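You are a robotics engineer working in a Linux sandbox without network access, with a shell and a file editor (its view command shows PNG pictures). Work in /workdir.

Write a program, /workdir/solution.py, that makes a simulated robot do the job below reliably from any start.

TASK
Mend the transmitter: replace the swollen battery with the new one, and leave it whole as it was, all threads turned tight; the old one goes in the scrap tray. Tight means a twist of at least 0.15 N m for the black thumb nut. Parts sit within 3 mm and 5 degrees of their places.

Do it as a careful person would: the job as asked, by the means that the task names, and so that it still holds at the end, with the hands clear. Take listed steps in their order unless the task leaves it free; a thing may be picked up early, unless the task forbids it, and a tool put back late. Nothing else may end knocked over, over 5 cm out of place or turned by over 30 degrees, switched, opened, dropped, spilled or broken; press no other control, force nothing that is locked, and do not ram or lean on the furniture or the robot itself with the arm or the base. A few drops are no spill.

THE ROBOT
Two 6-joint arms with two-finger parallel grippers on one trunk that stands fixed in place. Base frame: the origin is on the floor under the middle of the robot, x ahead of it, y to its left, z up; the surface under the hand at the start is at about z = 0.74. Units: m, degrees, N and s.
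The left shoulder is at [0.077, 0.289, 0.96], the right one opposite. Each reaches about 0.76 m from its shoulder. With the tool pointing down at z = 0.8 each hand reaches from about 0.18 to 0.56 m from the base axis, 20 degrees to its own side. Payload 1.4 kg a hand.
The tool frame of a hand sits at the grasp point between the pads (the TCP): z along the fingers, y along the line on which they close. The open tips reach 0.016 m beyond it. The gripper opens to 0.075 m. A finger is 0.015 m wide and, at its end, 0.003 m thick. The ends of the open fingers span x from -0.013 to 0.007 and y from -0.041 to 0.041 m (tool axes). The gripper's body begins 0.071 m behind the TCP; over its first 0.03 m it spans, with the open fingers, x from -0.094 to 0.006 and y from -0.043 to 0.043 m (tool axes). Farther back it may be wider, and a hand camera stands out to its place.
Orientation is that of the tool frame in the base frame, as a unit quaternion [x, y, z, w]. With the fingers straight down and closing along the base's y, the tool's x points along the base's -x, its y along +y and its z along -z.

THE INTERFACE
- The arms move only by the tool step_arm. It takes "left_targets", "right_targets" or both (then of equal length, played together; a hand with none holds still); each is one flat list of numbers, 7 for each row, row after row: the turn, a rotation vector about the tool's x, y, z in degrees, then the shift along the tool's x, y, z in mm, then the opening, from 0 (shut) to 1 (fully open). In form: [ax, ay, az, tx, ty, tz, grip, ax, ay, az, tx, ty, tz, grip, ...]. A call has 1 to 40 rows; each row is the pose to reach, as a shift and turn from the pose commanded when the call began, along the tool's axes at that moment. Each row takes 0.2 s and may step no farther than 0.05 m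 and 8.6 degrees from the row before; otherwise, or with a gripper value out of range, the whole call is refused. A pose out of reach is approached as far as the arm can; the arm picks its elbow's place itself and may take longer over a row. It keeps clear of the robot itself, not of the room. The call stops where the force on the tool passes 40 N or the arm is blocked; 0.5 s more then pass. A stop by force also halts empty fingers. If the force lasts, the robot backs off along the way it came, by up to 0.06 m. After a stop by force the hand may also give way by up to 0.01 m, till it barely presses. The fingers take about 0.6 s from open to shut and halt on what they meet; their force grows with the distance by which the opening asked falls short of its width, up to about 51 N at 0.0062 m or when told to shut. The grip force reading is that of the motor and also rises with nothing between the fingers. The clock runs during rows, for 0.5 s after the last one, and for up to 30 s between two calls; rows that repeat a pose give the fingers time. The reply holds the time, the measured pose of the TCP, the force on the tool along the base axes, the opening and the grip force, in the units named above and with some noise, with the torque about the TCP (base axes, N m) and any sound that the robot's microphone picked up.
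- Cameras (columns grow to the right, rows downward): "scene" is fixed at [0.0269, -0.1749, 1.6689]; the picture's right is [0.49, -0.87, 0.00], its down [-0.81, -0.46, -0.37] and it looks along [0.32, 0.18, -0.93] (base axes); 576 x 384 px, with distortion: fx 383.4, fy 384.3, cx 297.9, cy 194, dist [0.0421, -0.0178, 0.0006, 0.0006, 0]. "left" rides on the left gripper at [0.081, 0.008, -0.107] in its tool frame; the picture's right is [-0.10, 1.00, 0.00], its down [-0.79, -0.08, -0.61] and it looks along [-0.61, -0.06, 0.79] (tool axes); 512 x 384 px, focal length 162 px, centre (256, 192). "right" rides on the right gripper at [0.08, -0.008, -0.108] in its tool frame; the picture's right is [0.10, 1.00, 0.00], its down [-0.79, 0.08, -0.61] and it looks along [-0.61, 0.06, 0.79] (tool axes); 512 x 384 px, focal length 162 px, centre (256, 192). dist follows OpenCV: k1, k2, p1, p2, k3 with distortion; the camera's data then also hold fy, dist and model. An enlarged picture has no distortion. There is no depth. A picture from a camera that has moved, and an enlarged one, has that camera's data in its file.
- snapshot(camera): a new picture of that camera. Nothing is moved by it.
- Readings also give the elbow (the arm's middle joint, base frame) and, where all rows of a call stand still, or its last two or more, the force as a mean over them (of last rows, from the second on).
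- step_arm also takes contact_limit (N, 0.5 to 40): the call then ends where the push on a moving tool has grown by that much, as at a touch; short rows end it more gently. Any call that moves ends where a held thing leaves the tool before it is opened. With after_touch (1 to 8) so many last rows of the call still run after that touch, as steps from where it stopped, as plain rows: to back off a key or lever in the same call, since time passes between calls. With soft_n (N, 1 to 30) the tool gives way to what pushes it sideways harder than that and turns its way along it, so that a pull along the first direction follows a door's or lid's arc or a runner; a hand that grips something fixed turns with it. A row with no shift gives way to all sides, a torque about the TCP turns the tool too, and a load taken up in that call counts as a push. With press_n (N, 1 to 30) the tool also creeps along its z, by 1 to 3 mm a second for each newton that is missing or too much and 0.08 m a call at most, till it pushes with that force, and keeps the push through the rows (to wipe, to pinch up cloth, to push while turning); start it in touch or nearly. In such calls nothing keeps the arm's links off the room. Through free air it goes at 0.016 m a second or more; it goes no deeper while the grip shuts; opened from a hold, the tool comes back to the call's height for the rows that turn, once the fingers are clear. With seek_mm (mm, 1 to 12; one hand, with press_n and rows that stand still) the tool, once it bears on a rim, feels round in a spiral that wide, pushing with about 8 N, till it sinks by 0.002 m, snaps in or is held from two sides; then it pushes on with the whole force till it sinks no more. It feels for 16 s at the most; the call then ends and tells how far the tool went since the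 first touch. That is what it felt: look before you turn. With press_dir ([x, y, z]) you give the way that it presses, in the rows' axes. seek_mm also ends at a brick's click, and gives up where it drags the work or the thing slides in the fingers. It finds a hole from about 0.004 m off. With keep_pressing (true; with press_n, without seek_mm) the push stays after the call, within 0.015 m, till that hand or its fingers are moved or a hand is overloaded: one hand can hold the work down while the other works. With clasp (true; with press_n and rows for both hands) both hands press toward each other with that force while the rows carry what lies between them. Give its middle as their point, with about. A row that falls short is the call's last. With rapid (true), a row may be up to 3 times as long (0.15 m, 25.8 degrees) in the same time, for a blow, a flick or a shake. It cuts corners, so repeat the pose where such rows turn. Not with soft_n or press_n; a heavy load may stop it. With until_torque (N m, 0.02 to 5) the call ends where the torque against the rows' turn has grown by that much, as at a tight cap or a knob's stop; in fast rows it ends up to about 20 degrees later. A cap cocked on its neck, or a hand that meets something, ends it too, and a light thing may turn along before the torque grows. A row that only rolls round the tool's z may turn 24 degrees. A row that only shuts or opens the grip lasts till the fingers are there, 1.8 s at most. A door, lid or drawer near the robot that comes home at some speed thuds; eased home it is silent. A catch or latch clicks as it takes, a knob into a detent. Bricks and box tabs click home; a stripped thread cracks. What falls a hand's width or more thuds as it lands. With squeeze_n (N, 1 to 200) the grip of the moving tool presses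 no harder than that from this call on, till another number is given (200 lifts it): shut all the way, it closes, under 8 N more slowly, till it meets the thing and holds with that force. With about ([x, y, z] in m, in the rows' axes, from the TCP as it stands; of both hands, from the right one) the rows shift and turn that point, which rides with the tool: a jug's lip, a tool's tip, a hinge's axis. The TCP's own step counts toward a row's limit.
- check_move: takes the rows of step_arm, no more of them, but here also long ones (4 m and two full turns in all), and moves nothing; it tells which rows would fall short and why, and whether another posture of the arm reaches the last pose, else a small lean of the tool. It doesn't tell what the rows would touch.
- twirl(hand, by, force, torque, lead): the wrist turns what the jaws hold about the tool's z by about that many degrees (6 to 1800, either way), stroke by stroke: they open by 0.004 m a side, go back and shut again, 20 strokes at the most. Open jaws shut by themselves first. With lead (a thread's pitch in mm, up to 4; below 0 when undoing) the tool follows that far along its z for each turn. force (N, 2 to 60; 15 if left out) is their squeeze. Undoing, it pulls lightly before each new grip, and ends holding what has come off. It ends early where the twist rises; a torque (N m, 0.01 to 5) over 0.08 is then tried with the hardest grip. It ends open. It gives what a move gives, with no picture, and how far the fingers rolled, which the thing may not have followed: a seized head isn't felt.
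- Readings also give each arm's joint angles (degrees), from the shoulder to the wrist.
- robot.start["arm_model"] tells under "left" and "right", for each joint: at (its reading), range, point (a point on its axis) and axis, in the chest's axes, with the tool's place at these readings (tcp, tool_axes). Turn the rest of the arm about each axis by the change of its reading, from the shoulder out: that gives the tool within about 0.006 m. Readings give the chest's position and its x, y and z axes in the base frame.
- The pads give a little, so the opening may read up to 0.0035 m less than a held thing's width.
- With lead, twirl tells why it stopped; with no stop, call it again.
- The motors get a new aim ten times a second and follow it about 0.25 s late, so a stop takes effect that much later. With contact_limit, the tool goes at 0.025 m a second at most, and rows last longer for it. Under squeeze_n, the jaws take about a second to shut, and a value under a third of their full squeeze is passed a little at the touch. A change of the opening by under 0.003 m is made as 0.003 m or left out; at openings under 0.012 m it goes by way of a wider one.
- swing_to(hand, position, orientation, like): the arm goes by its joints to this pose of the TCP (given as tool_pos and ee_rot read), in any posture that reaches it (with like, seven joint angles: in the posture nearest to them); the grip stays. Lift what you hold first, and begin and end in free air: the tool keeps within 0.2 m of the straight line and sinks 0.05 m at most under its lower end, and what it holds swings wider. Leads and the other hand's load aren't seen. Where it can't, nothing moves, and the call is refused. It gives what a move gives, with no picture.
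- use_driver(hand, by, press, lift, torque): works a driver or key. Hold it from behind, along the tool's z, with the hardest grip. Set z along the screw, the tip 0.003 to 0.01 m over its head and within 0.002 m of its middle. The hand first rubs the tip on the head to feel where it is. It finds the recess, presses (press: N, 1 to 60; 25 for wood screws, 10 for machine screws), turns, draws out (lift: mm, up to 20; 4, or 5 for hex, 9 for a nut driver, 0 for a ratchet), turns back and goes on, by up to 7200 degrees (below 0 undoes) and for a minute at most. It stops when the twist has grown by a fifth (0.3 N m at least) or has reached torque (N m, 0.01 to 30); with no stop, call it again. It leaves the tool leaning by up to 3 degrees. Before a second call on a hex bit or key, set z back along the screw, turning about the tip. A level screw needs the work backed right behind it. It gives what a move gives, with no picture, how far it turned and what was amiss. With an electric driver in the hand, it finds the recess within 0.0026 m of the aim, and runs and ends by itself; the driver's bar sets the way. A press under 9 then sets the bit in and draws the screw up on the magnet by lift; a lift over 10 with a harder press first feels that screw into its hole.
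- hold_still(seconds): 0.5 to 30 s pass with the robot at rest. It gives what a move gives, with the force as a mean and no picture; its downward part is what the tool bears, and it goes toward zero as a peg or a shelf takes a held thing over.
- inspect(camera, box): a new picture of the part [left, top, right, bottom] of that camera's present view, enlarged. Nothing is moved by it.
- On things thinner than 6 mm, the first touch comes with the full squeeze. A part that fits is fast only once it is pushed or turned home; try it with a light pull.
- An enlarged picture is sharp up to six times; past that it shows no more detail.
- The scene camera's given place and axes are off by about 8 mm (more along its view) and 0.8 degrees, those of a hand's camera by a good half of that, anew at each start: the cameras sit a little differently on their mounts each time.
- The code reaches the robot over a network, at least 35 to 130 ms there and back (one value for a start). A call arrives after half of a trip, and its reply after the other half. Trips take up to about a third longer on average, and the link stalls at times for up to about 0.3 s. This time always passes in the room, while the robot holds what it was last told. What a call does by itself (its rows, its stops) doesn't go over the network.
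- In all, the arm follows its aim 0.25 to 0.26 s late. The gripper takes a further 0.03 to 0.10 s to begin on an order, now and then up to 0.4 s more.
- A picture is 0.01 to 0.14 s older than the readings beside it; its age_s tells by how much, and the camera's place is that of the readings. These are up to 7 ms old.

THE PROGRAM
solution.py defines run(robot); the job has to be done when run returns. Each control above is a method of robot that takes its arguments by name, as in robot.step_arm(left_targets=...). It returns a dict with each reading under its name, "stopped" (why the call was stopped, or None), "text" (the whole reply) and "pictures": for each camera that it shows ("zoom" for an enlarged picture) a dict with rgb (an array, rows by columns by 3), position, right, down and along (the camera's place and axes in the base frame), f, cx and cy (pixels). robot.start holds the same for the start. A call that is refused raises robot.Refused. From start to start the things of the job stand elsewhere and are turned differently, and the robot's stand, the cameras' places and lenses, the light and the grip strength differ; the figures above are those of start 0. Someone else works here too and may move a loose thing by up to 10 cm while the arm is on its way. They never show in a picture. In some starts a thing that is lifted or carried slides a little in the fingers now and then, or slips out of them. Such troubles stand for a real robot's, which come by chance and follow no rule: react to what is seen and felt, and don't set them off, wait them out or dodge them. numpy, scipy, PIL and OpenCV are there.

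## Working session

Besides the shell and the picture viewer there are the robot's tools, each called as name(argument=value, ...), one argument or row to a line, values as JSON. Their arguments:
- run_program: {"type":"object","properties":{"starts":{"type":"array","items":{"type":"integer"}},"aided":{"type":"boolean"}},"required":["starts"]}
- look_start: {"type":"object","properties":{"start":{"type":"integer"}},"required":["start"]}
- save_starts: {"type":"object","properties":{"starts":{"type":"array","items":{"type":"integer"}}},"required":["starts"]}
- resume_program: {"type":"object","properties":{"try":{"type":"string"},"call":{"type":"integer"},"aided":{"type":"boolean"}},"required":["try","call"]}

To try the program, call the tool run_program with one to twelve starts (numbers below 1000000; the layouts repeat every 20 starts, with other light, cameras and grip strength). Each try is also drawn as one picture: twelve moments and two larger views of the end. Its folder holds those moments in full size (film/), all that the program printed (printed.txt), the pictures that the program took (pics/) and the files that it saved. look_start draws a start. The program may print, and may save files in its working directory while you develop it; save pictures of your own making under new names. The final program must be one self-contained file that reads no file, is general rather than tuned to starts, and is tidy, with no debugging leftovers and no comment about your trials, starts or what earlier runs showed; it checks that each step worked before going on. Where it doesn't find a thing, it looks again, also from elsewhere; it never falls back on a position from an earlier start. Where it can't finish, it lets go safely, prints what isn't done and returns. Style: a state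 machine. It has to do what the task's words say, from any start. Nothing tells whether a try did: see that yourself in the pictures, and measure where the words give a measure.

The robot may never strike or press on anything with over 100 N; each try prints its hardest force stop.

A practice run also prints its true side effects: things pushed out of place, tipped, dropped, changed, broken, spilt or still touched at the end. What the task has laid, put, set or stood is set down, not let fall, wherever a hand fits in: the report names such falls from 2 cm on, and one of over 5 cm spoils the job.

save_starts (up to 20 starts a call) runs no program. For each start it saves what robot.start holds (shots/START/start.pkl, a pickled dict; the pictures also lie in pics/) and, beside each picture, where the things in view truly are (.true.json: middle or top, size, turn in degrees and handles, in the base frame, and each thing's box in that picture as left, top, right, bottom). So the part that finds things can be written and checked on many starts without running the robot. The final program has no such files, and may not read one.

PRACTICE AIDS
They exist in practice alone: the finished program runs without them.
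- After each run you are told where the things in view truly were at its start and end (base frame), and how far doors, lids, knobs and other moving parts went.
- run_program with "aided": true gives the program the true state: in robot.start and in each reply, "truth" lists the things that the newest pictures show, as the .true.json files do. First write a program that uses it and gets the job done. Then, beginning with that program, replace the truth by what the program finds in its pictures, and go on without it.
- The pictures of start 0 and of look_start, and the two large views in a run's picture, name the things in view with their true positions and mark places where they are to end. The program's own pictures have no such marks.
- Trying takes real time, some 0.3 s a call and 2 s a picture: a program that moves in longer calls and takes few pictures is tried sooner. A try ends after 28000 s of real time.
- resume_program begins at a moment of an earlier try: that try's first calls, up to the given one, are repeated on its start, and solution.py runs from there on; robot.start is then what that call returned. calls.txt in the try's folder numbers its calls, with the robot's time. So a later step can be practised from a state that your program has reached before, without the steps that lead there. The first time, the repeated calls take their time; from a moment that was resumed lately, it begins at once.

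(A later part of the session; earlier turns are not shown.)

```bash
cd /workdir && cat src/see.py src/things.py
```

```text
from geo import *


# ---------------------------------------------------------------- seeing

# Weights of red, green and blue under which the inside of an edge is brighter than its outside.
LIGHT = np.array([1, 1, 1]) / 3
WHITE = np.array([0.7, 0.3, 0.0])
BLUE = np.array([0.0, -1.0, 0.72])
ORANGE = np.array([1.0, 0.0, -1.0])
GREEN = np.array([-0.5, 1.0, -0.5])
RED = np.array([1.0, -1.0, 0.0])
BEIGE = np.array([0.0, 1.0, -0.75])


class View:
    """A picture of a hand camera."""

    def __init__(self, picture):
        self.rgb, self.f = picture['rgb'], picture['f']
        self.centre = np.array([picture['cx'], picture['cy']]) - 0.5
        axes = np.array([picture['right'], picture['down'], picture['along']]).T
        self.told = pose(Rotation.from_matrix(axes).as_matrix(), 1000 * np.array(picture['position']))
        self.size = np.array(self.rgb.shape[1::-1])
        self.blurs = {}

    def smooth(self, sigma):
        if sigma not in self.blurs:
            self.blurs[sigma] = cv2.GaussianBlur(self.rgb.astype(np.float32), (0, 0), sigma)
        return self.blurs[sigma]

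    def project(self, points):
        return points[..., :2] / np.maximum(points[..., 2:], 1.0) * self.f + self.centre

    def shows(self, points, covers=()):
        """Which points lie in the picture and behind none of the covers: pairs of solids and their pose."""
        uv = self.project(points)
        ok = (points[:, 2] > 20) & (uv > 3).all(1) & (uv < self.size - 4).all(1)
        for solids, T in covers:
            back = inv(T)
            for planes in solids:
                ok[ok] = ~hidden(planes, back[:3, 3], apply(back, points[ok]))
        return ok

    def mask(self, colour):
        """The pixels of a named colour, told by the logarithms of their ratios."""
        r, g, b = np.log(self.smooth(0.6) + 4).transpose(2, 0, 1)
        warm, cold, bright = r - g, b - g, np.maximum(r, np.maximum(g, b))
        top = (warm < -0.13) & (cold > 0.08) & (cold < 0.42)
        bright -= np.median(bright[top]) if top.mean() > 0.05 else 5.1
        return {'table': top & (bright > -1.1),
                'white': (np.abs(warm) < 0.12) & (np.abs(cold) < 0.12) & (bright > -0.35),
                'orange': (warm > 0.3) & (warm < 0.95) & (cold < -0.45),
                'green': (warm < -0.15) & (cold < -0.1),
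                'red': (warm > 0.6) & (cold > -0.35),
                'blue': (cold > 0.52) & (cold + warm > 0.1),
                'black': bright < -1.15}[colour]

    def blobs(self, colour):
        """The ray to each patch of a colour, and its area at unit distance."""
        _, _, stats, middles = cv2.connectedComponentsWithStats(self.mask(colour).astype(np.uint8))
        return [(np.append((uv - self.centre) / self.f, 1), area / self.f ** 2)
                for uv, area in zip(middles[1:], stats[1:, 4]) if area >= 6]


def sample(image, uv):
    uv = uv.astype(np.float32)
    return cv2.remap(image, uv[..., 0], uv[..., 1], cv2.INTER_LINEAR, borderMode=cv2.BORDER_REPLICATE)


class Shape:
    """What a thing looks like: edge points, bodies that show a silhouette, and solids that hide."""

    def __init__(self):
        self.points, self.tangents, self.contrasts = np.zeros((3, 0, 3))
        self.bodies, self.solids = [], []

    def edge(self, corners, contrast, step=3.0, closed=True):
        for a, b in zip(corners, np.roll(corners, -1, 0) if closed else corners[1:]):
            length = np.linalg.norm(b - a)
            n = max(1, round(length / step))
            self.points = np.vstack([self.points, a + (b - a) * (np.arange(n)[:, None] + 0.5) / n])
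            self.tangents = np.vstack([self.tangents, np.tile((b - a) / length, (n, 1))])
            self.contrasts = np.vstack([self.contrasts, np.tile(contrast, (n, 1))])
        return self

    def loop(self, outline, z, contrast, step=3.0):
        return self.edge(at_height(outline, z), contrast, step)

    def body(self, corners, contrast, step=1.5):
        self.bodies.append((corners, contrast, step))
        return self

    def block(self, outline, bottom, top):
        self.solids.append(solid(at_height(outline, bottom, top)))
        return self

    def add(self, other, T):
        self.points = np.vstack([self.points, apply(T, other.points)])
        self.tangents = np.vstack([self.tangents, other.tangents @ T[:3, :3].T])
        self.contrasts = np.vstack([self.contrasts, other.contrasts])
        self.bodies += [(apply(T, corners), *rest) for corners, *rest in other.bodies]
        self.solids += [planes @ inv(T) for planes in other.solids]
        return self

    def seen_from(self, eye):
        """The shape with the silhouettes of its bodies turned into edges."""
        seen = Shape().add(self, np.eye(4))
        for corners, contrast, step in self.bodies:
            ahead = corners.mean(0) - eye
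            right = np.cross(ahead, [0.01, 0.02, 1.0])
            rays = (corners - eye) @ np.array([right, np.cross(right, ahead), ahead]).T
            seen.edge(corners[ConvexHull(rays[:, :2] / rays[:, 2:]).vertices], contrast, step)
        return seen


def edges_in(view, shape, T, covers=()):
    """The visible edge points of a shape at T: their indices, pixels and inward normals."""
    points = apply(T, shape.points)
    i = np.flatnonzero(view.shows(points, [(shape.solids, T), *covers]))
    uv = view.project(points[i])
    along = view.project(points[i] + 0.1 * shape.tangents[i] @ T[:3, :3].T) - uv
    return i, uv, np.c_[along[:, 1], -along[:, 0]] / (np.linalg.norm(along, axis=1)[:, None] + 1e-9)


def match(view, uv, normals, contrasts, reach):
    """The offset along each normal to the nearest good edge, and its strength."""
    step = 0.5 if reach <= 8 else 1.0
    s = np.arange(-reach - 2 * step, reach + 2.01 * step, step)
    colours = sample(view.smooth(0.7 if reach <= 8 else 1.2), uv[:, None] + s[None, :, None] * normals[:, None])
    level = np.einsum('nsc,nc->ns', colours, contrasts)
    rise = (level[:, 2:] - level[:, :-2]) / (2 * step)
    a, b, c, s = rise[:, :-2], rise[:, 1:-1], rise[:, 2:], s[2:-2]
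    merit = np.where((b >= a) & (b > c), np.sqrt(b.clip(0)) * np.exp(-0.5 * (s / (0.7 * reach)) ** 2), 0)
    n, k = np.arange(len(uv)), merit.argmax(1)
    a, b, c = a[n, k], b[n, k], c[n, k]
    offset = s[k] + step * 0.5 * (a - c) / np.minimum(a - 2 * b + c, -1e-6)
    return offset.clip(-reach, reach), np.where(merit[n, k] > 0, b, 0)


def fit(view, shape, start, covers, doubt, reaches=(14, 10, 7, 5, 3, 3)):
    """The pose, in the camera's frame, that lays the shape on the picture's edges, and the share that fits.

    doubt tells how far the start may be off in each shift and turn, along the shape's axes."""
    T, firm = start, 1 / np.square(doubt)
    for reach in reaches:
        i, uv, normals = edges_in(view, shape, T, covers)
        if len(i) < 8:
            return T, 0.0
        offset, strength = match(view, uv, normals, shape.contrasts[i], reach)
        found, trust = uv + offset[:, None] * normals, (strength / 4).clip(0, 1) ** 2
        for _ in range(5):
            P = apply(T, shape.points[i])
            error = ((found - view.project(P)) * normals).sum(1)
            slope = np.c_[normals, -(normals * P[:, :2]).sum(1) / P[:, 2]] * view.f / P[:, 2:] @ T[:3, :3]
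            J = np.c_[slope, np.radians(np.cross(shape.points[i], slope))]
            weight = trust * (P[:, 2] / view.f / (1 + (error / (0.25 * reach)) ** 2) / 0.6) ** 2
            back = inv(T) @ start
            d = np.linalg.solve(J.T @ (J * weight[:, None]) + np.diag(firm),
                                J.T @ (weight * error) + firm * np.r_[back[:3, 3], turn_of(back)])
            T = T @ pose(turn(d[3:]), d[:3])
    return T, float(np.mean(trust * (np.abs(error) < np.maximum(1.3, 0.5 * view.f / P[:, 2]))))


def scan(view, shape, T, covers, span, yaws):
    """The likeliest poses of the shape within span of T in its own plane, turned by any of the yaws."""
    middle = shape.seen_from(inv(T)[:3, 3]).points
    scale = view.f / max(apply(T, middle.mean(0))[2], 20)
    step = max(1.0, min(3.0, np.linalg.norm(middle.std(0)) / 8), 1.5 / scale)
    sigma = round(max(1.0, 0.6 * step * scale), 1)
    gx, gy = (cv2.Sobel(view.smooth(sigma), -1, *d) * sigma / 8 for d in ((1, 0), (0, 1)))
    s = np.arange(-np.ceil(span / step), np.ceil(span / step) + 1) * step
    shifts = np.array([(x, y, 0) for x in s for y in s if np.hypot(x, y) <= span + step])
    found = []
    for yaw in yaws:
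        S = T @ flat(0, 0, 0, yaw)
        seen = shape.seen_from(inv(S)[:3, 3])
        i, _, normals = edges_in(view, seen, S, covers)
        if len(i) < 8:
            continue
        some = np.linspace(0, len(i) - 1, min(len(i), 160)).astype(int)
        i, normals = i[some], normals[some]
        uv = view.project(apply(S, seen.points[i]) + (shifts @ S[:3, :3].T)[:, None])
        rise = np.einsum('snc,nc->sn', sample(gx, uv) * normals[:, :1] + sample(gy, uv) * normals[:, 1:], seen.contrasts[i])
        rise[((uv < 0) | (uv > view.size)).any(2)] = 0
        score = np.tanh(rise / 12).mean(1)
        found.append((score.max(), S @ pose(None, shifts[score.argmax()])))
    return [S for _, S in sorted(found, key=lambda f: -f[0])[:3]]


def locate(view, shape, guess, covers, doubt, span=0, yaws=(0,)):
    """The best fit of the shape near a guess, and its quality."""
    best, starts = (guess, 0.0), scan(view, shape, guess, covers, span, yaws) if span else [guess]
    for again in (False, True):
        for start in scan(view, shape, best[0], covers, 8, (-3, 0, 3)) if again else starts:
            found = fit(view, shape.seen_from(inv(start)[:3, 3]), start, covers, doubt)
            if found[1] > best[1] + 0.1 * again:
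                best = found
            if best[1] > 0.8:
                return best
    return best
from arm import *


# ---------------------------------------------------------------- the things

STICKS, STUDS = [(-58, 16), (58, 16)], [(-62, -40), (62, -40)]
RIM = box(0, 0, 190, 130, 23.6, 4)
LUG = box(0, -2.5, 15, 14)
ANY = 99.0


def grasp(x, y, z, yaw, tilt=0, sideways=0):
    """The tool's pose with the fingertips at a point. A positive tilt lowers the camera."""
    return flat(x, y, z, yaw) @ pose(turn([sideways, 0, 0]) @ turn([0, -tilt, 0])) @ DOWN @ pose(None, (0, 0, -TIPS))


def turned(profile):
    """The corners of a round body with these radii at these heights."""
    return np.vstack([at_height(disc(0, 0, radius), z) for radius, z in profile])


def plate_shape():
    shape = Shape().loop(RIM, 5, WHITE, 4).loop(box(0, 27.9, 47.8, 33.8), 5, -LIGHT)
    shape.loop(box(0, -32, 43.2, 18.3), 5, -np.array([0, 0.3, 0.7]))
    for x in range(-18, 19, 6):
        shape.loop(box(x, -55, 1.85, 7.9), 5, -LIGHT, 4)
    for x, y in STICKS:
        shape.loop(disc(x, y, 21.9), 5, -LIGHT)
    return shape.block(LUG, 5, 23)


def housing_shape():
    shape = Shape().loop(RIM, 34, WHITE, 4).loop(box(0, 0, 183.5, 123.6, 20.3, 4), 34, -LIGHT, 4)
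    for x, y in STICKS:
        shape.body(at_height(box(x, y, 36, 36, 3, 2), 6.6, 26.8), -LIGHT, 3)
    for x, y, w, h in ((0, 63.5, 150, 2.5), (0, -63.5, 150, 2.5), (93.5, 0, 2.5, 90), (-93.5, 0, 2.5, 90)):
        shape.block(box(x, y, w, h), 0, 33.5)
    return shape


def board_shape():
    shape = Shape().loop(box(0, 0, 56.1, 117, 3, 2), 1.7, GREEN).loop(box(0, 28, 40.25, 26.3), 16, LIGHT, 2)
    return shape.block(box(0, 28, 45, 31), 2, 15.5).block(box(0, -32, 40, 16), 4, 18)


def battery_shape():
    return Shape().loop(box(0, 26.9, 33.2, 13.2), 18, RED, 2)


class Thing:
    """Something that is looked at. Its place is 'loose', 'seat', 'tray' or 'hand'."""

    middle = (0, 0)                   # of its outline
    doubt = (ANY, ANY, 8, 5, 5, ANY)  # of its pose before a look
    yaws = range(0, 360, 6)           # that look different
    patch_span = 16                   # how far its middle may be from that of its colour
    sight = 250                       # within which it shows how the camera leans
    pose, place, spot = None, 'loose', None

    def dots(self):
        """Points all over the underside."""
        axes = [middle + np.linspace(-size, size, size // 40 + 2) / 2 for middle, size in zip(self.middle, self.size)]
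        return np.array(list(itertools.product(*axes, [0])))

    def corners(self, margin=0):
        return at_height(box(*self.middle, self.size[0] + 2 * margin, self.size[1] + 2 * margin), 0, self.size[2])

    def distance(self, T, points):
        """How far the points are from the outline of the thing at T."""
        beyond = np.abs(apply(inv(T), points)[..., :2] - self.middle) - np.array(self.size[:2]) / 2
        return np.linalg.norm(beyond.clip(0), axis=-1)


class Tray(Thing):
    name, size, floor = 'scrap tray', (130, 110, 28), 4
    colour, patch, patch_span = 'red', (14000, 14), 30    # area and height of what shows that colour
    shape = Shape().body(at_height(box(0, 0, 130, 110, 8), 0, 28), RED, 4)
    yaws, sight = range(0, 180, 6), 0


class Part(Thing):
    """Something that is handled. It has a seat in the transmitter and engages `entry` above it."""

    place, fast, squeeze, snaps = 'seat', True, 30, False
    play = 0.5                        # how far its keys may miss their marks as it goes in
    sunk, slack = 0, 3                # how high it rests before it is made fast, and how much higher it may seem
    lead_in = (0, 0, 45)              # from where, off its seat, the camera sees past it
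    doubt_in_hand, far_grasps = (5, 5, 5, 5, 5, 5), []

    def __init__(self, name, x=0, y=0):
        self.name, self.seat = name, flat(x, y, self.level)
        self.cover = [solid(self.corners())]


class Round(Part):
    doubt, yaws, sight = (ANY, ANY, 3, 1, 1, 0.1), (0,), 0
    keys = np.zeros((1, 3))
    grasps = [(grasp(0, 0, 0, yaw), 0) for yaw in range(0, 360, 30)]    # each with its cost
    doubt_in_hand, opening = (1, 1, 1.5, 1, 1, 0.1), 38

    def __init__(self, *arguments):
        super().__init__(*arguments)
        self.cover = [solid(corners) for corners, _, _ in self.shape.bodies]


class Knob(Round):
    size, level, entry, width_in_hand = (25, 25, 18), 41, 9, 23.5
    colour, patch = 'blue', (700, 12)
    shape = Shape().body(turned([(10.95, -0.3), (12.6, 15), (12.6, 16.3), (9.5, 18)]), BLUE)
    sunk, slack, snaps, ground, squeeze, forces = 3, 3.5, True, -2, 25, (8, 14, 20, 26)


class Nut(Round):
    size, level, entry, width_in_hand = (23, 23, 14), 39, 13, 21.2
    colour, patch = 'black', (550, 9)
    shape = Shape().body(turned([(11.15, 3.8), (11.15, 13)]), -LIGHT)
    sunk, slack, squeeze, full_turn, turned = 4.8, 4.5, 25, 2100, 0


class Plate(Part):
    size, level, entry, width_in_hand, opening, squeeze = (190, 130, 23), 34, 18, 15.3, 30, 200
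    colour, patch, patch_span = 'white', (18000, 5), 45
    shape, keys = plate_shape(), at_height(STUDS, 0)
    grasps, lead_in, slack = [(grasp(0, -2.5, 9.5, 90, 20), 0)], (0, 55, 45), 3.5

    def __init__(self, name):
        super().__init__(name)
        self.cover = [solid(at_height(RIM * 1.015, -0.5, 5.5))]


class Board(Part):
    size, level, entry, width_in_hand, opening = (56, 117, 18), 26, 8, 45.3, 58
    colour, patch, patch_span = 'green', (3500, 2), 30
    shape, keys = board_shape(), at_height([(12, -53), (-22, 53)], 0)
    grasps = [(grasp(0, 28, 4 + tilt / 8, 90, tilt), tilt / 4) for tilt in (0, 8, 16)]


class Pad(Part):
    size, level, entry, width_in_hand, opening, squeeze = (46, 24, 17), 27.7, 5, 40, 56, 10
    colour, patch = 'orange', (1200, 10)
    shape = Shape().body(np.vstack([at_height(box(0, 0, 46.3, 24.25), 0, 3.5), at_height(box(0, 0, 41, 17), 16.3)]), ORANGE, 2)
    doubt, yaws, sight = (ANY, ANY, 2, 2, 2, ANY), range(0, 180, 6), 0
    keys = at_height(box(0, 0, 46, 24), 0)
    grasps = [(grasp(0, 0, 6, yaw, tilt), tilt / 4) for yaw in (90, 270) for tilt in (0, 15)]


class Battery(Part):
    size, level, entry, width_in_hand, opening = (36, 70, 18), 5, 8, 36, 52
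    grasps = [(grasp(0, 0, 5 + abs(tilt) / 10, yaw, tilt), abs(tilt) / 4) for yaw in (90, 270) for tilt in (-12, 0, 12, 24)]
    keys, snaps, ground, play, sunk = at_height(box(0, 0, 26, 50), 0), True, 0, 0.7, 1
    forces = (16, 22, 28)
    far_grasps = [(grasp(0, -way * y, 7, 90 * way, tilt), tilt / 3) for way in (1, -1) for y, tilt in ((8, 28), (14, 33), (20, 37), (22, 42))]
    far_grasps += [(grasp(0, 0, 8 + tilt / 15, yaw, tilt, sideways), 20 + tilt / 4) for yaw in (90, 270) for tilt in (0, 12, 24) for sideways in (-14, 14)]


class NewBattery(Battery):
    colour, patch, place, fast, squeeze = 'green', (2400, 14), 'loose', False, 200
    shape = battery_shape().body(np.vstack([at_height(box(0, 0, 34, 68), 0, 18), at_height(box(0, 0, 36, 70, 1.5, 1), 1, 17)]), GREEN, 2)


class OldBattery(Battery):
    colour, patch, patch_span = 'red', (420, 18), 34
    shape = battery_shape().loop(box(0, 0, 36, 70, 1.5, 1), 17, BEIGE, 3).loop(disc(0, -19.9, 11.2) * (1, 0.91), 19.3, -LIGHT)


class Transmitter(Thing):
    name, size, middle = 'transmitter', (194, 205, 59), (0, 37.5)
    colour, patch, patch_span = 'orange', (800, 42), 42
    housing = housing_shape()
    width_in_hand, opening, squeeze, cover = 14.8, 30, 200, []
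    grasps = [(grasp(0, -2.5, 43.5, yaw, tilt), tilt / 4) for yaw in range(0, 360, 90) for tilt in (0, 10, 20, 30)]

    def __init__(self):
        self.knobs = [Knob('stick knob', *xy) for xy in STICKS]
        self.nuts = [Nut('thumb nut', *xy) for xy in STUDS]
        self.plate, self.board, self.pad = Plate('face plate'), Board('screen board'), Pad('key pad', 0, -32)
        self.old, self.new = OldBattery('swollen battery'), NewBattery('new battery')
        self.parts = self.knobs + self.nuts + [self.plate, self.pad, self.board, self.old, self.new]

    @property
    def shape(self):
        if self.plate.place != 'seat':
            shape = Shape().add(self.housing, np.eye(4))
            return shape.add(self.board.shape, self.board.seat) if self.board.place == 'seat' else shape
        shape = Shape().add(self.plate.shape, self.plate.seat)
        shape.solids += [part.cover[0] @ inv(part.seat) for part in self.knobs + self.nuts if part.place == 'seat']
        return shape


class Top:
    """A map of the table's top in cells of 10 mm, each judged from the nearest view of it."""

    CELLS = np.stack(np.meshgrid(np.arange(0, 1000, 10), np.arange(-800, 810, 10), TABLE, indexing='ij'), -1)[:, :, 0]

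    def __init__(self):
        self.range = np.full(self.CELLS.shape[:2], 900.0)
        self.bare, self.white = np.zeros((2, *self.range.shape), bool)
        self.to_edge, self.to_tall = self.range.copy(), self.range.copy()

    def note(self, view, eye, covers, transmitter):
        points = apply(inv(eye), self.CELLS)
        distance = np.linalg.norm(points, axis=2)
        seen = view.shows(points.reshape(-1, 3), covers).reshape(distance.shape) & (distance < self.range)
        u, v = view.project(points[seen]).round().astype(int).T
        self.range[seen], self.bare[seen], self.white[seen] = distance[seen], view.mask('table')[v, u], view.mask('white')[v, u]
        self.white[transmitter.plate.distance(transmitter.pose, self.CELLS) < 50] = False
        _, patches, stats, _ = cv2.connectedComponentsWithStats(cv2.morphologyEx(self.bare.astype(np.uint8), cv2.MORPH_OPEN, np.ones((5, 5))))
        top = self.hull(np.isin(patches, 1 + np.flatnonzero(stats[1:, 4] > 150))) * (self.CELLS[..., 0] > MOUNT[0] - 10)
        tall = cv2.morphologyEx((self.white * top).astype(np.uint8), cv2.MORPH_CLOSE, np.ones((7, 7))) * ~self.bare
        tall = cv2.morphologyEx(tall, cv2.MORPH_OPEN, np.ones((5, 5)))
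        self.to_edge, self.to_tall = (10 * cv2.distanceTransform(free, cv2.DIST_L2, 5).clip(0, 90) for free in (top, 1 - tall))

    @staticmethod
    def hull(mask):
        filled = np.zeros(mask.shape, np.uint8)
        return cv2.fillConvexPoly(filled, cv2.convexHull(cv2.findNonZero(mask.astype(np.uint8))), 1) if mask.any() else filled

    @staticmethod
    def at(field, points):
        i, j = np.moveaxis((points[..., :2] / 10 + (0.5, 80.5)).astype(int).clip(0, np.array(field.shape) - 1), -1, 0)
        return field[i, j]

    def clear(self, points):
        """Whether a set of points keeps off what is tall."""
        return self.at(self.to_tall, points).min(-1) > 15

    def bears(self, points):
        return (self.at(self.to_edge, points) > 0) & (self.at(self.to_tall, points) > 0)

    def block(self, points):
        """Lay nothing more at these points."""
        near = np.linalg.norm(self.CELLS[:, :, None] - points, axis=3).min(2) < 20
        self.to_edge[near] = 1
```

```bash
cd /workdir && sed -n 1,380p src/job.py
```

```text
from things import *


# ---------------------------------------------------------------- the job

CRUISE = TABLE + 105
POSTS = (55, 15, -25)                    # bearings from which an arm looks over the table
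STROKE = np.linspace(-114, 114, 13)      # the hand's turn on a nut, anticlockwise
TIGHT = 0.26                             # N m; the twist given to a nut, with a margin


def back(distance):
    return pose(None, (0, 0, -distance))


def down(force):
    return 0, 0, -force, 0, 0, 0


class Scene:
    """What is known of the things, and how it is brought up to date."""

    def __init__(self, robot):
        self.top = Top()
        self.arms = [Arm(robot, side, self.top) for side in ('left', 'right')]
        self.body, self.tray = Transmitter(), Tray()
        self.active = self.worker = None

    def others(self, *apart):
        """What stands on the table."""
        return [thing for thing in (self.body, self.tray, *self.body.parts)
                if thing.place == 'loose' and thing.pose is not None and thing not in apart]

    def use(self, arm):
        """Only one arm is out over the table at a time."""
        if self.active not in (arm, None):
            self.active.travel(self.active.post(25, 230, 220), CRUISE + 30)
        self.active = arm

    def measure(self, arm, thing, guess, doubt, span=0, yaws=(0,), view=None):
        """The pose of a thing in the camera's frame, or None if it is not near the guess."""
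        view = view or arm.picture(apply(guess, thing.corners(span)), 6)
        shape, covers, guess = thing.shape, arm.covers(thing), inv(arm.eye) @ guess
        seen, quality = locate(view, shape, guess, covers, doubt, span, yaws)
        trace_fit(arm, thing.name, view, shape, guess, seen, covers, quality)
        return seen if quality > 0.6 else None

    def accept(self, arm, thing, seen):
        """Note where a thing was seen. If it lies flat on the table, it also shows how the camera leans."""
        T = arm.eye @ seen
        if thing is self.body or (seen[2, 3] < thing.sight and abs(T[2, 3] - TABLE) < 12 and tilt_of(T) < 7 and not self.inside(T)):
            arm.level(seen, TABLE)
            T = flat(*(arm.eye @ seen)[:3, 3], yaw_of(arm.eye @ seen))
        thing.pose = T
        for part in self.body.parts:
            if thing is self.body and part.place == 'seat':
                part.pose = T @ part.seat

    def inside(self, T):
        """The transmitter or the tray, if T lies over one of them."""
        if self.body.pose is not None and self.body.plate.distance(self.body.pose, T[:3, 3]) == 0:
            return self.body
        if self.tray.pose is not None and self.tray.distance(self.tray.pose, T[:3, 3]) == 0:
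            return self.tray

    def look(self, arm, thing, span=0):
        yaws = (0, -6, 6) if span > 12 and len(thing.yaws) > 1 else (0,)
        seen = self.measure(arm, thing, thing.pose, thing.doubt, span, yaws)
        if seen is not None:
            self.accept(arm, thing, seen)
        return seen is not None

    def see(self, arm, thing, span=0):
        if not (self.look(arm, thing, span) or self.look(arm, thing, span + 20)):
            raise Trouble(f'the {thing.name} is not where it was')

    def track(self, arm):
        """Follow the transmitter through a small move, in which the load may hide most of it."""
        body, covers = self.body, arm.covers()
        view, guess = arm.picture(apply(body.pose, body.corners()), 6), inv(arm.eye) @ body.pose
        seen, quality = fit(view, body.shape.seen_from(inv(guess)[:3, 3]), guess, covers, (ANY, ANY, 1, 0.1, 0.1, ANY), (9, 7, 5, 3, 3))
        trace_fit(arm, 'track', view, body.shape, guess, seen, covers, quality)
        if quality > 0.5:
            self.accept(arm, body, seen)
        else:
            self.see(arm, body, 10)

    def see_load(self, arm, doubt=None):
        """Measure how the load sits in the fingers. False if it is not made out."""
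        part = arm.load
        seen = self.measure(arm, part, arm.tool @ arm.held, doubt or part.doubt_in_hand)
        if seen is None:
            seen = self.measure(arm, part, arm.tool @ arm.held, (ANY, ANY, 8, 10, 10, part.doubt[5]), 12)
        if seen is not None:
            arm.held = arm.mount @ seen
        return seen is not None

    def overlook(self, arm):
        """Look at the transmitter from above."""
        self.use(arm)
        above = flat(*self.body.pose[:3, 3], arm.bearing(self.body.pose)) @ grasp(25, 0, 115, 0)
        arm.travel(arm.drawn_in(above[None])[0], CRUISE)
        if not self.look(arm, self.body, 40):
            self.search(arm, self.body)

    def spot(self, arm, view, thing, within=700):
        """Look closely at each patch in a wide view that could be the thing."""
        eye, (area, height), places = arm.eye, thing.patch, []
        for ray, size in view.blobs(thing.colour):
            way = eye[:3, :3] @ ray
            depth = (TABLE + height - eye[2, 3]) / min(way[2], -1e-3)
            place = eye[:3, 3] + depth * way
            twin = any(type(other) is type(thing) and gap(other.pose, pose(None, place)) < 20 for other in self.others(thing))
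            if depth * np.linalg.norm(way) < within and 0.3 < size * depth ** 2 / abs(way[2]) / area < 3 and self.top.bears(place) and not twin:
                places.append(place)
        for place in sorted(places, key=lambda p: np.linalg.norm(p - (eye if thing.pose is None else thing.pose)[:3, 3]))[:4]:
            span = thing.patch_span
            close = arm.picture(place + at_height(disc(0, 0, span + 0.45 * max(thing.size)), -height, 10), 4)
            for stretch in (0, -0.07, 0.07):
                guess = flat(*(place + stretch * (place - eye[:3, 3]) - (0, 0, height)))
                seen = self.measure(arm, thing, guess, (ANY, ANY, 15, *thing.doubt[3:]), span, thing.yaws, close)
                if seen is not None and tilt_of(eye @ seen) < 12 and abs((eye @ seen)[2, 3] - TABLE) < 55:
                    self.accept(arm, thing, seen)
                    return True
        return False

    def search(self, arm, thing):
        """Look for a thing from here, then from all the posts of both arms."""
        if self.spot(arm, arm.picture(), thing):
            return
        for seeker in sorted(self.arms, key=lambda other: other is not arm):
            self.use(seeker)
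            for bearing in sorted(POSTS, key=lambda bearing: 0 if thing.pose is None else gap(seeker.post(bearing), thing.pose)):
                seeker.travel(seeker.post(bearing), CRUISE + 30)
                if self.spot(seeker, seeker.picture(), thing):
                    return
        raise Trouble(f'the {thing.name} is nowhere to be seen')

    def survey(self):
        """Look over the table with both hands, find the things and draw the map."""
        views, nearest = [], {thing: 800 for thing in (self.body, self.tray, self.body.new)}
        for arm in self.arms:
            self.use(arm)
            arm.calibrate()
            levelled = False
            for bearing in POSTS:
                arm.travel(arm.post(bearing), CRUISE + 30)
                if arm.mount_quality < 0.85:
                    arm.calibrate()
                view = arm.picture()
                views.append((arm, arm.read, view))
                for thing, distance in nearest.items():
                    first = thing is self.body and not levelled
                    if self.spot(arm, view, thing, 800 if first else 0.85 * distance):
                        nearest[thing], levelled = np.linalg.norm((thing.pose - arm.eye)[:3, 3]), levelled or first
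        for thing in nearest:
            if thing.pose is None:
                self.search(self.active, thing)
        for arm, read, view in views:
            eye = arm.true(read) @ arm.mount
            self.top.note(view, eye, arm.covers(), self.body)
        trace_survey(self, views)


class Planner(Scene):
    """Chooses arms, grasps and places by what they cost."""

    def strain(self, arm, tools, *apart):
        """The cost of working at each tool pose: infinite where the joints or the hand lack room."""
        spare = np.minimum(arm.spare(tools), arm.spare(tools @ back(30)))
        points = apply(tools, hand_points(50))
        clear = (spare > 4) & self.top.clear(points) & (points[..., 4:, 2] > TABLE + 10).all(-1)
        for thing in self.others(*apart):
            clear &= ((thing.distance(thing.pose, points) > 6) | (points[..., 2] > TABLE + thing.size[2] + 4)).all(-1)
        clear &= (self.top.bears(points) | (np.abs(points[..., 1]) < 560)).all(-1)
        off_mount = np.maximum(points[..., 0] - MOUNT[0], points[..., 2] - MOUNT[1])
        clear &= off_mount[..., :-4].min(-1) > 5
        return np.where(clear, 100 / spare.clip(4, 25) + (45 - off_mount.min(-1)).clip(0) / 5, np.inf)

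    def crowding(self, thing, poses):
        """The cost of laying a thing at each pose: infinite where it has no room."""
        points = apply(poses, thing.dots())
        room = np.minimum(Top.at(self.top.to_edge, points) - 20, Top.at(self.top.to_tall, points) - 10)
        taken = [(other, other.pose) for other in self.others(thing)]
        taken += [(part, part.spot) for part in self.body.parts if part is not thing and part.spot is not None]
        for other, T in taken:
            room = np.minimum(room, other.distance(T, points))
        room = room.min(-1)
        return np.where(room > 14, (28 - room).clip(0), np.inf)

    def spots(self, arm, part):
        """The free poses of a part on the table near an arm, and their costs."""
        cells = Top.CELLS[::2, ::2].reshape(-1, 3)
        radius = np.linalg.norm(cells[:, :2] - arm.base[:2], axis=1)
        x, y, z = cells[(radius > 240) & (radius < 540)].T
        poses = flat(x[:, None], y[:, None], TABLE, np.arange(0, 360, 30)).reshape(-1, 4, 4)
        costs = self.crowding(part, poses)
        return poses[costs < np.inf], costs[costs < np.inf]

    def goals(self, arm, part, to):
        """The poses at which a part may end, and their costs."""
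        if to == 'table':
            poses, costs = self.spots(arm, part)
            other, = (other for other in self.arms if other is not arm)
            shared = (540 - np.linalg.norm(poses[:, :2, 3] - other.base[:2], axis=1)).clip(0)
            return poses, costs + gap(poses, self.body.pose) / 25 + shared / 12
        if to == 'tray':
            return flat(*self.tray.pose[:2, 3], TABLE + self.tray.floor, np.arange(0, 360, 15)), np.zeros(24)
        turns = np.arange(0, 360, 30) if isinstance(part, Round) else np.zeros(1)
        return self.body.pose @ part.seat @ flat(0, 0, 0, turns), 0 * turns

    def puts(self, arm, part, to, goals, grip):
        """The cost of putting the part at each goal with this grasp."""
        poses, costs = goals
        host = {'seat': self.body, 'tray': self.tray}.get(to)
        return costs + self.strain(arm, poses @ grip, part, host) * (2 if to == 'seat' else 1)

    def picks(self, arm, part, grasps):
        """The grasps that the arm can take on the part, the cheapest first."""
        host = self.inside(part.pose)
        options = [(cost + self.strain(arm, part.pose @ grip, part, host), grip) for grip, cost in grasps]
        return sorted((option for option in options if option[0] < np.inf), key=lambda option: option[0])

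    def choose(self, part, to):
        """The arm, grasp, destination and goals for an errand, or for its first leg if it needs two."""
        arms = self.arms if isinstance(part, Battery) else [self.worker]
        ends = {arm: self.goals(arm, part, to) for arm in arms}
        grasps = part.grasps + part.far_grasps * (not self.inside(part.pose))
        options = [(np.inf,)]
        for arm in arms:
            for cost, grip in self.picks(arm, part, part.grasps if to == 'seat' else grasps)[:3 if to == 'table' else None]:
                options.append((cost + self.puts(arm, part, to, ends[arm], grip).min(initial=np.inf), arm, grip, to, ends[arm]))
        if min(option[0] for option in options) > (30 if to != 'table' else 1000):
            lasts = [(arm, grip, cost + self.puts(arm, part, to, ends[arm], grip).min(initial=np.inf)) for arm in arms for grip, cost in part.grasps]
            for arm in self.arms:
                picks = self.picks(arm, part, grasps)[:3]
                if picks:
                    poses, costs = self.spots(arm, part)
                    seconds = [cost + self.strain(second, poses @ grip, part) for second, grip, cost in lasts if cost < np.inf]
                    goals = poses, costs + np.min(seconds + [costs + np.inf], 0) + gap(poses, part.pose) / 100
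                    options += [(10 + cost + self.puts(arm, part, 'table', goals, grip).min(initial=np.inf), arm, grip, 'table', goals) for cost, grip in picks]
        cost, *plan = min(options, key=lambda option: option[0])
        if cost == np.inf:
            raise Trouble(f'no way is seen to bring the {part.name} to the {to}')
        trace('plan', part.name, to, cost, plan[0].side, plan[1], plan[2])
        return plan

    def fingertips(self, part):
        """The best way to press on a part. At this tilt the push passes through the wrist."""
        options = self.picks(self.worker, part, [(grasp(0, 0, part.size[2] + part.sunk, yaw, 10), 0) for yaw in range(0, 360, 30)])
        if not options:
            raise Trouble(f'the {part.name} cannot be pressed')
        return options[0][1]

    def labour(self, arm, poses):
        """The worst strain of the work on the transmitter at each pose."""
        worst = []
        for part in (self.body.plate, self.body.board, self.body.old):
            worst.append(np.min([self.strain(arm, poses @ part.seat @ grip, *self.others()) for grip, _ in part.grasps[:4]], 0))
        for part in self.body.knobs + self.body.nuts:
            seats = poses @ part.seat
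            turns = [flat(*np.moveaxis(seats[..., :3, 3], -1, 0), arm.bearing(seats) + yaw) @ grasp(0, 0, 6, 0) for yaw in (-75, 0, 75)]
            strains = [self.strain(arm, tools, *self.others()) for tools in turns]
            worst.append(np.max(strains, 0) if isinstance(part, Nut) else np.min(strains, 0))
        return np.max(worst, 0)

    def workplace(self):
        """The arm that is to do the work, and where the transmitter has to stand for it."""
        body = self.body
        strain, arm = min(((self.labour(arm, body.pose), arm) for arm in self.arms), key=lambda option: option[0])
        trace('labour', [self.labour(arm, body.pose).round(1) for arm in self.arms])
        if strain < 11:
            return arm, body.pose
        x, y, yaw = (axis.ravel() for axis in np.meshgrid(np.arange(-200, 101, 20), np.arange(-200, 201, 20), np.arange(-60, 61, 15)))
        poses, halfway = (flat(body.pose[0, 3] + k * x, body.pose[1, 3] + k * y, TABLE, yaw_of(body.pose) + k * yaw) for k in (1, 0.5))
        costs = self.crowding(body, poses) / 2 + np.hypot(x, y) / 12 + np.abs(yaw) / 8
        free = (costs < np.inf) & (self.crowding(body, halfway) <= max(14, self.crowding(body, body.pose)))
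        poses, costs, options = poses[free], costs[free], [(3 * strain + 20, arm, body.pose)]
        for arm in self.arms:
            for cost, grip in self.picks(arm, body, body.grasps)[:2] * len(poses[:1]):
                total = cost + costs + 3 * self.labour(arm, poses) + self.strain(arm, poses @ grip, body)
                options.append((total.min(), arm, poses[total.argmin()]))
        cost, arm, goal = min(options, key=lambda option: option[0])
        trace('workplace', cost, arm.side, goal)
        if cost == np.inf:
            raise Trouble('the transmitter is out of reach')
        return arm, goal

    def reserve(self):
        """Keep places for the big parts before the small ones are laid down."""
        for part in (self.body.plate, self.body.board):
            goals = self.goals(self.worker, part, 'table')
            costs = self.puts(self.worker, part, 'table', goals, part.grasps[0][0])
            if costs.min(initial=np.inf) == np.inf:
                raise Trouble(f'there is no room for the {part.name}')
            part.spot = goals[0][costs.argmin()]


class Job(Planner):
    """The state machine: each state is a method that returns the next one."""

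    def __init__(self, robot):
        super().__init__(robot)
        self.home = self.bench = None
        self.arm = self.part = self.to = self.grip = self.targets = self.goal = self.route = None
        self.troubles = self.errands = 0

    def run(self, state):
        while state:
            trace_state(self, state)
            try:
                state = state()
            except Trouble as trouble:
                print(f'{state.__name__}: {trouble}')
                self.troubles += 1
                state = self.report if state == self.finish else self.recover if self.troubles < 20 else self.finish

    def to_do(self):
        """The parts that are still to be handled, in order, each with the place it is to go to."""
        body, errands = self.body, []
        layers = body.knobs + body.nuts + [body.plate, body.board]
        if body.old.place != 'tray' or not body.new.fast:
            errands += [(part, 'table') for part in body.parts if part.place == 'loose' and part.pose is not None and self.inside(part.pose) is body and part is not body.old]
            errands += [(part, 'table') for part in layers if part.place == 'seat']
            errands += [(body.old, 'tray')] * (body.old.place != 'tray')
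        return errands + [(part, 'seat') for part in [body.new, body.board, body.pad, body.plate] + body.nuts + body.knobs if not part.fast]

    # Before and after the work.

    def prepare(self):
        self.survey()
        self.overlook(min(self.arms, key=lambda arm: np.linalg.norm(arm.base[:2] - self.body.pose[:2, 3])))
        self.home = self.body.pose
        self.worker, self.bench = self.workplace()
        return self.slide if gap(self.bench, self.home) > 0 else self.lay_out

    def slide(self):
        """Take the transmitter by its lug and slide it to the bench, bearing half of its weight."""
        arm, body = self.worker, self.body
        self.use(arm)
        options = [(cost + self.strain(arm, self.bench @ grip, body), grip) for cost, grip in self.picks(arm, body, body.grasps)]
        cost, grip = min(options + [(np.inf, None)], key=lambda option: option[0])
        if cost == np.inf:
            raise Trouble('the lug is out of reach')
        arm.grip = body.opening
        arm.travel(body.pose @ grip @ back(45), CRUISE)
        self.see(arm, body, 30)
        self.reach(arm, body, grip, 14)
        for _ in range(3):
            goal = self.bench @ inv(body.pose) @ arm.tool
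            way = (goal - arm.tool)[:2, 3]
            arm.move(goal, 7, push=(*(3 * way / np.linalg.norm(way)), 3, 0, 0, 0))
            body.pose = arm.tool @ inv(grip)
            self.see(arm, body, 10)
            if gap(body.pose, self.bench) < 10:
                break
        arm.open(body.opening)
        arm.move(arm.tool @ back(45))
        self.see(arm, body, 10)
        return self.lay_out if self.to_do() else self.finish

    def lay_out(self):
        self.reserve()
        trace_map(self)
        return self.plan

    def finish(self):
        """Lay down whatever is held, and take the hands away."""
        arm = self.active
        if arm.load:
            arm.touch_down(300)
            arm.load.place, arm.load = 'loose', None
        arm.open(min(OPEN, arm.width + 12))
        self.use(None)
        return self.report

    def report(self):
        for part, to in self.to_do():
            print(f'Not done: the {part.name} is still to go to the {to}.')
        if not self.to_do():
```

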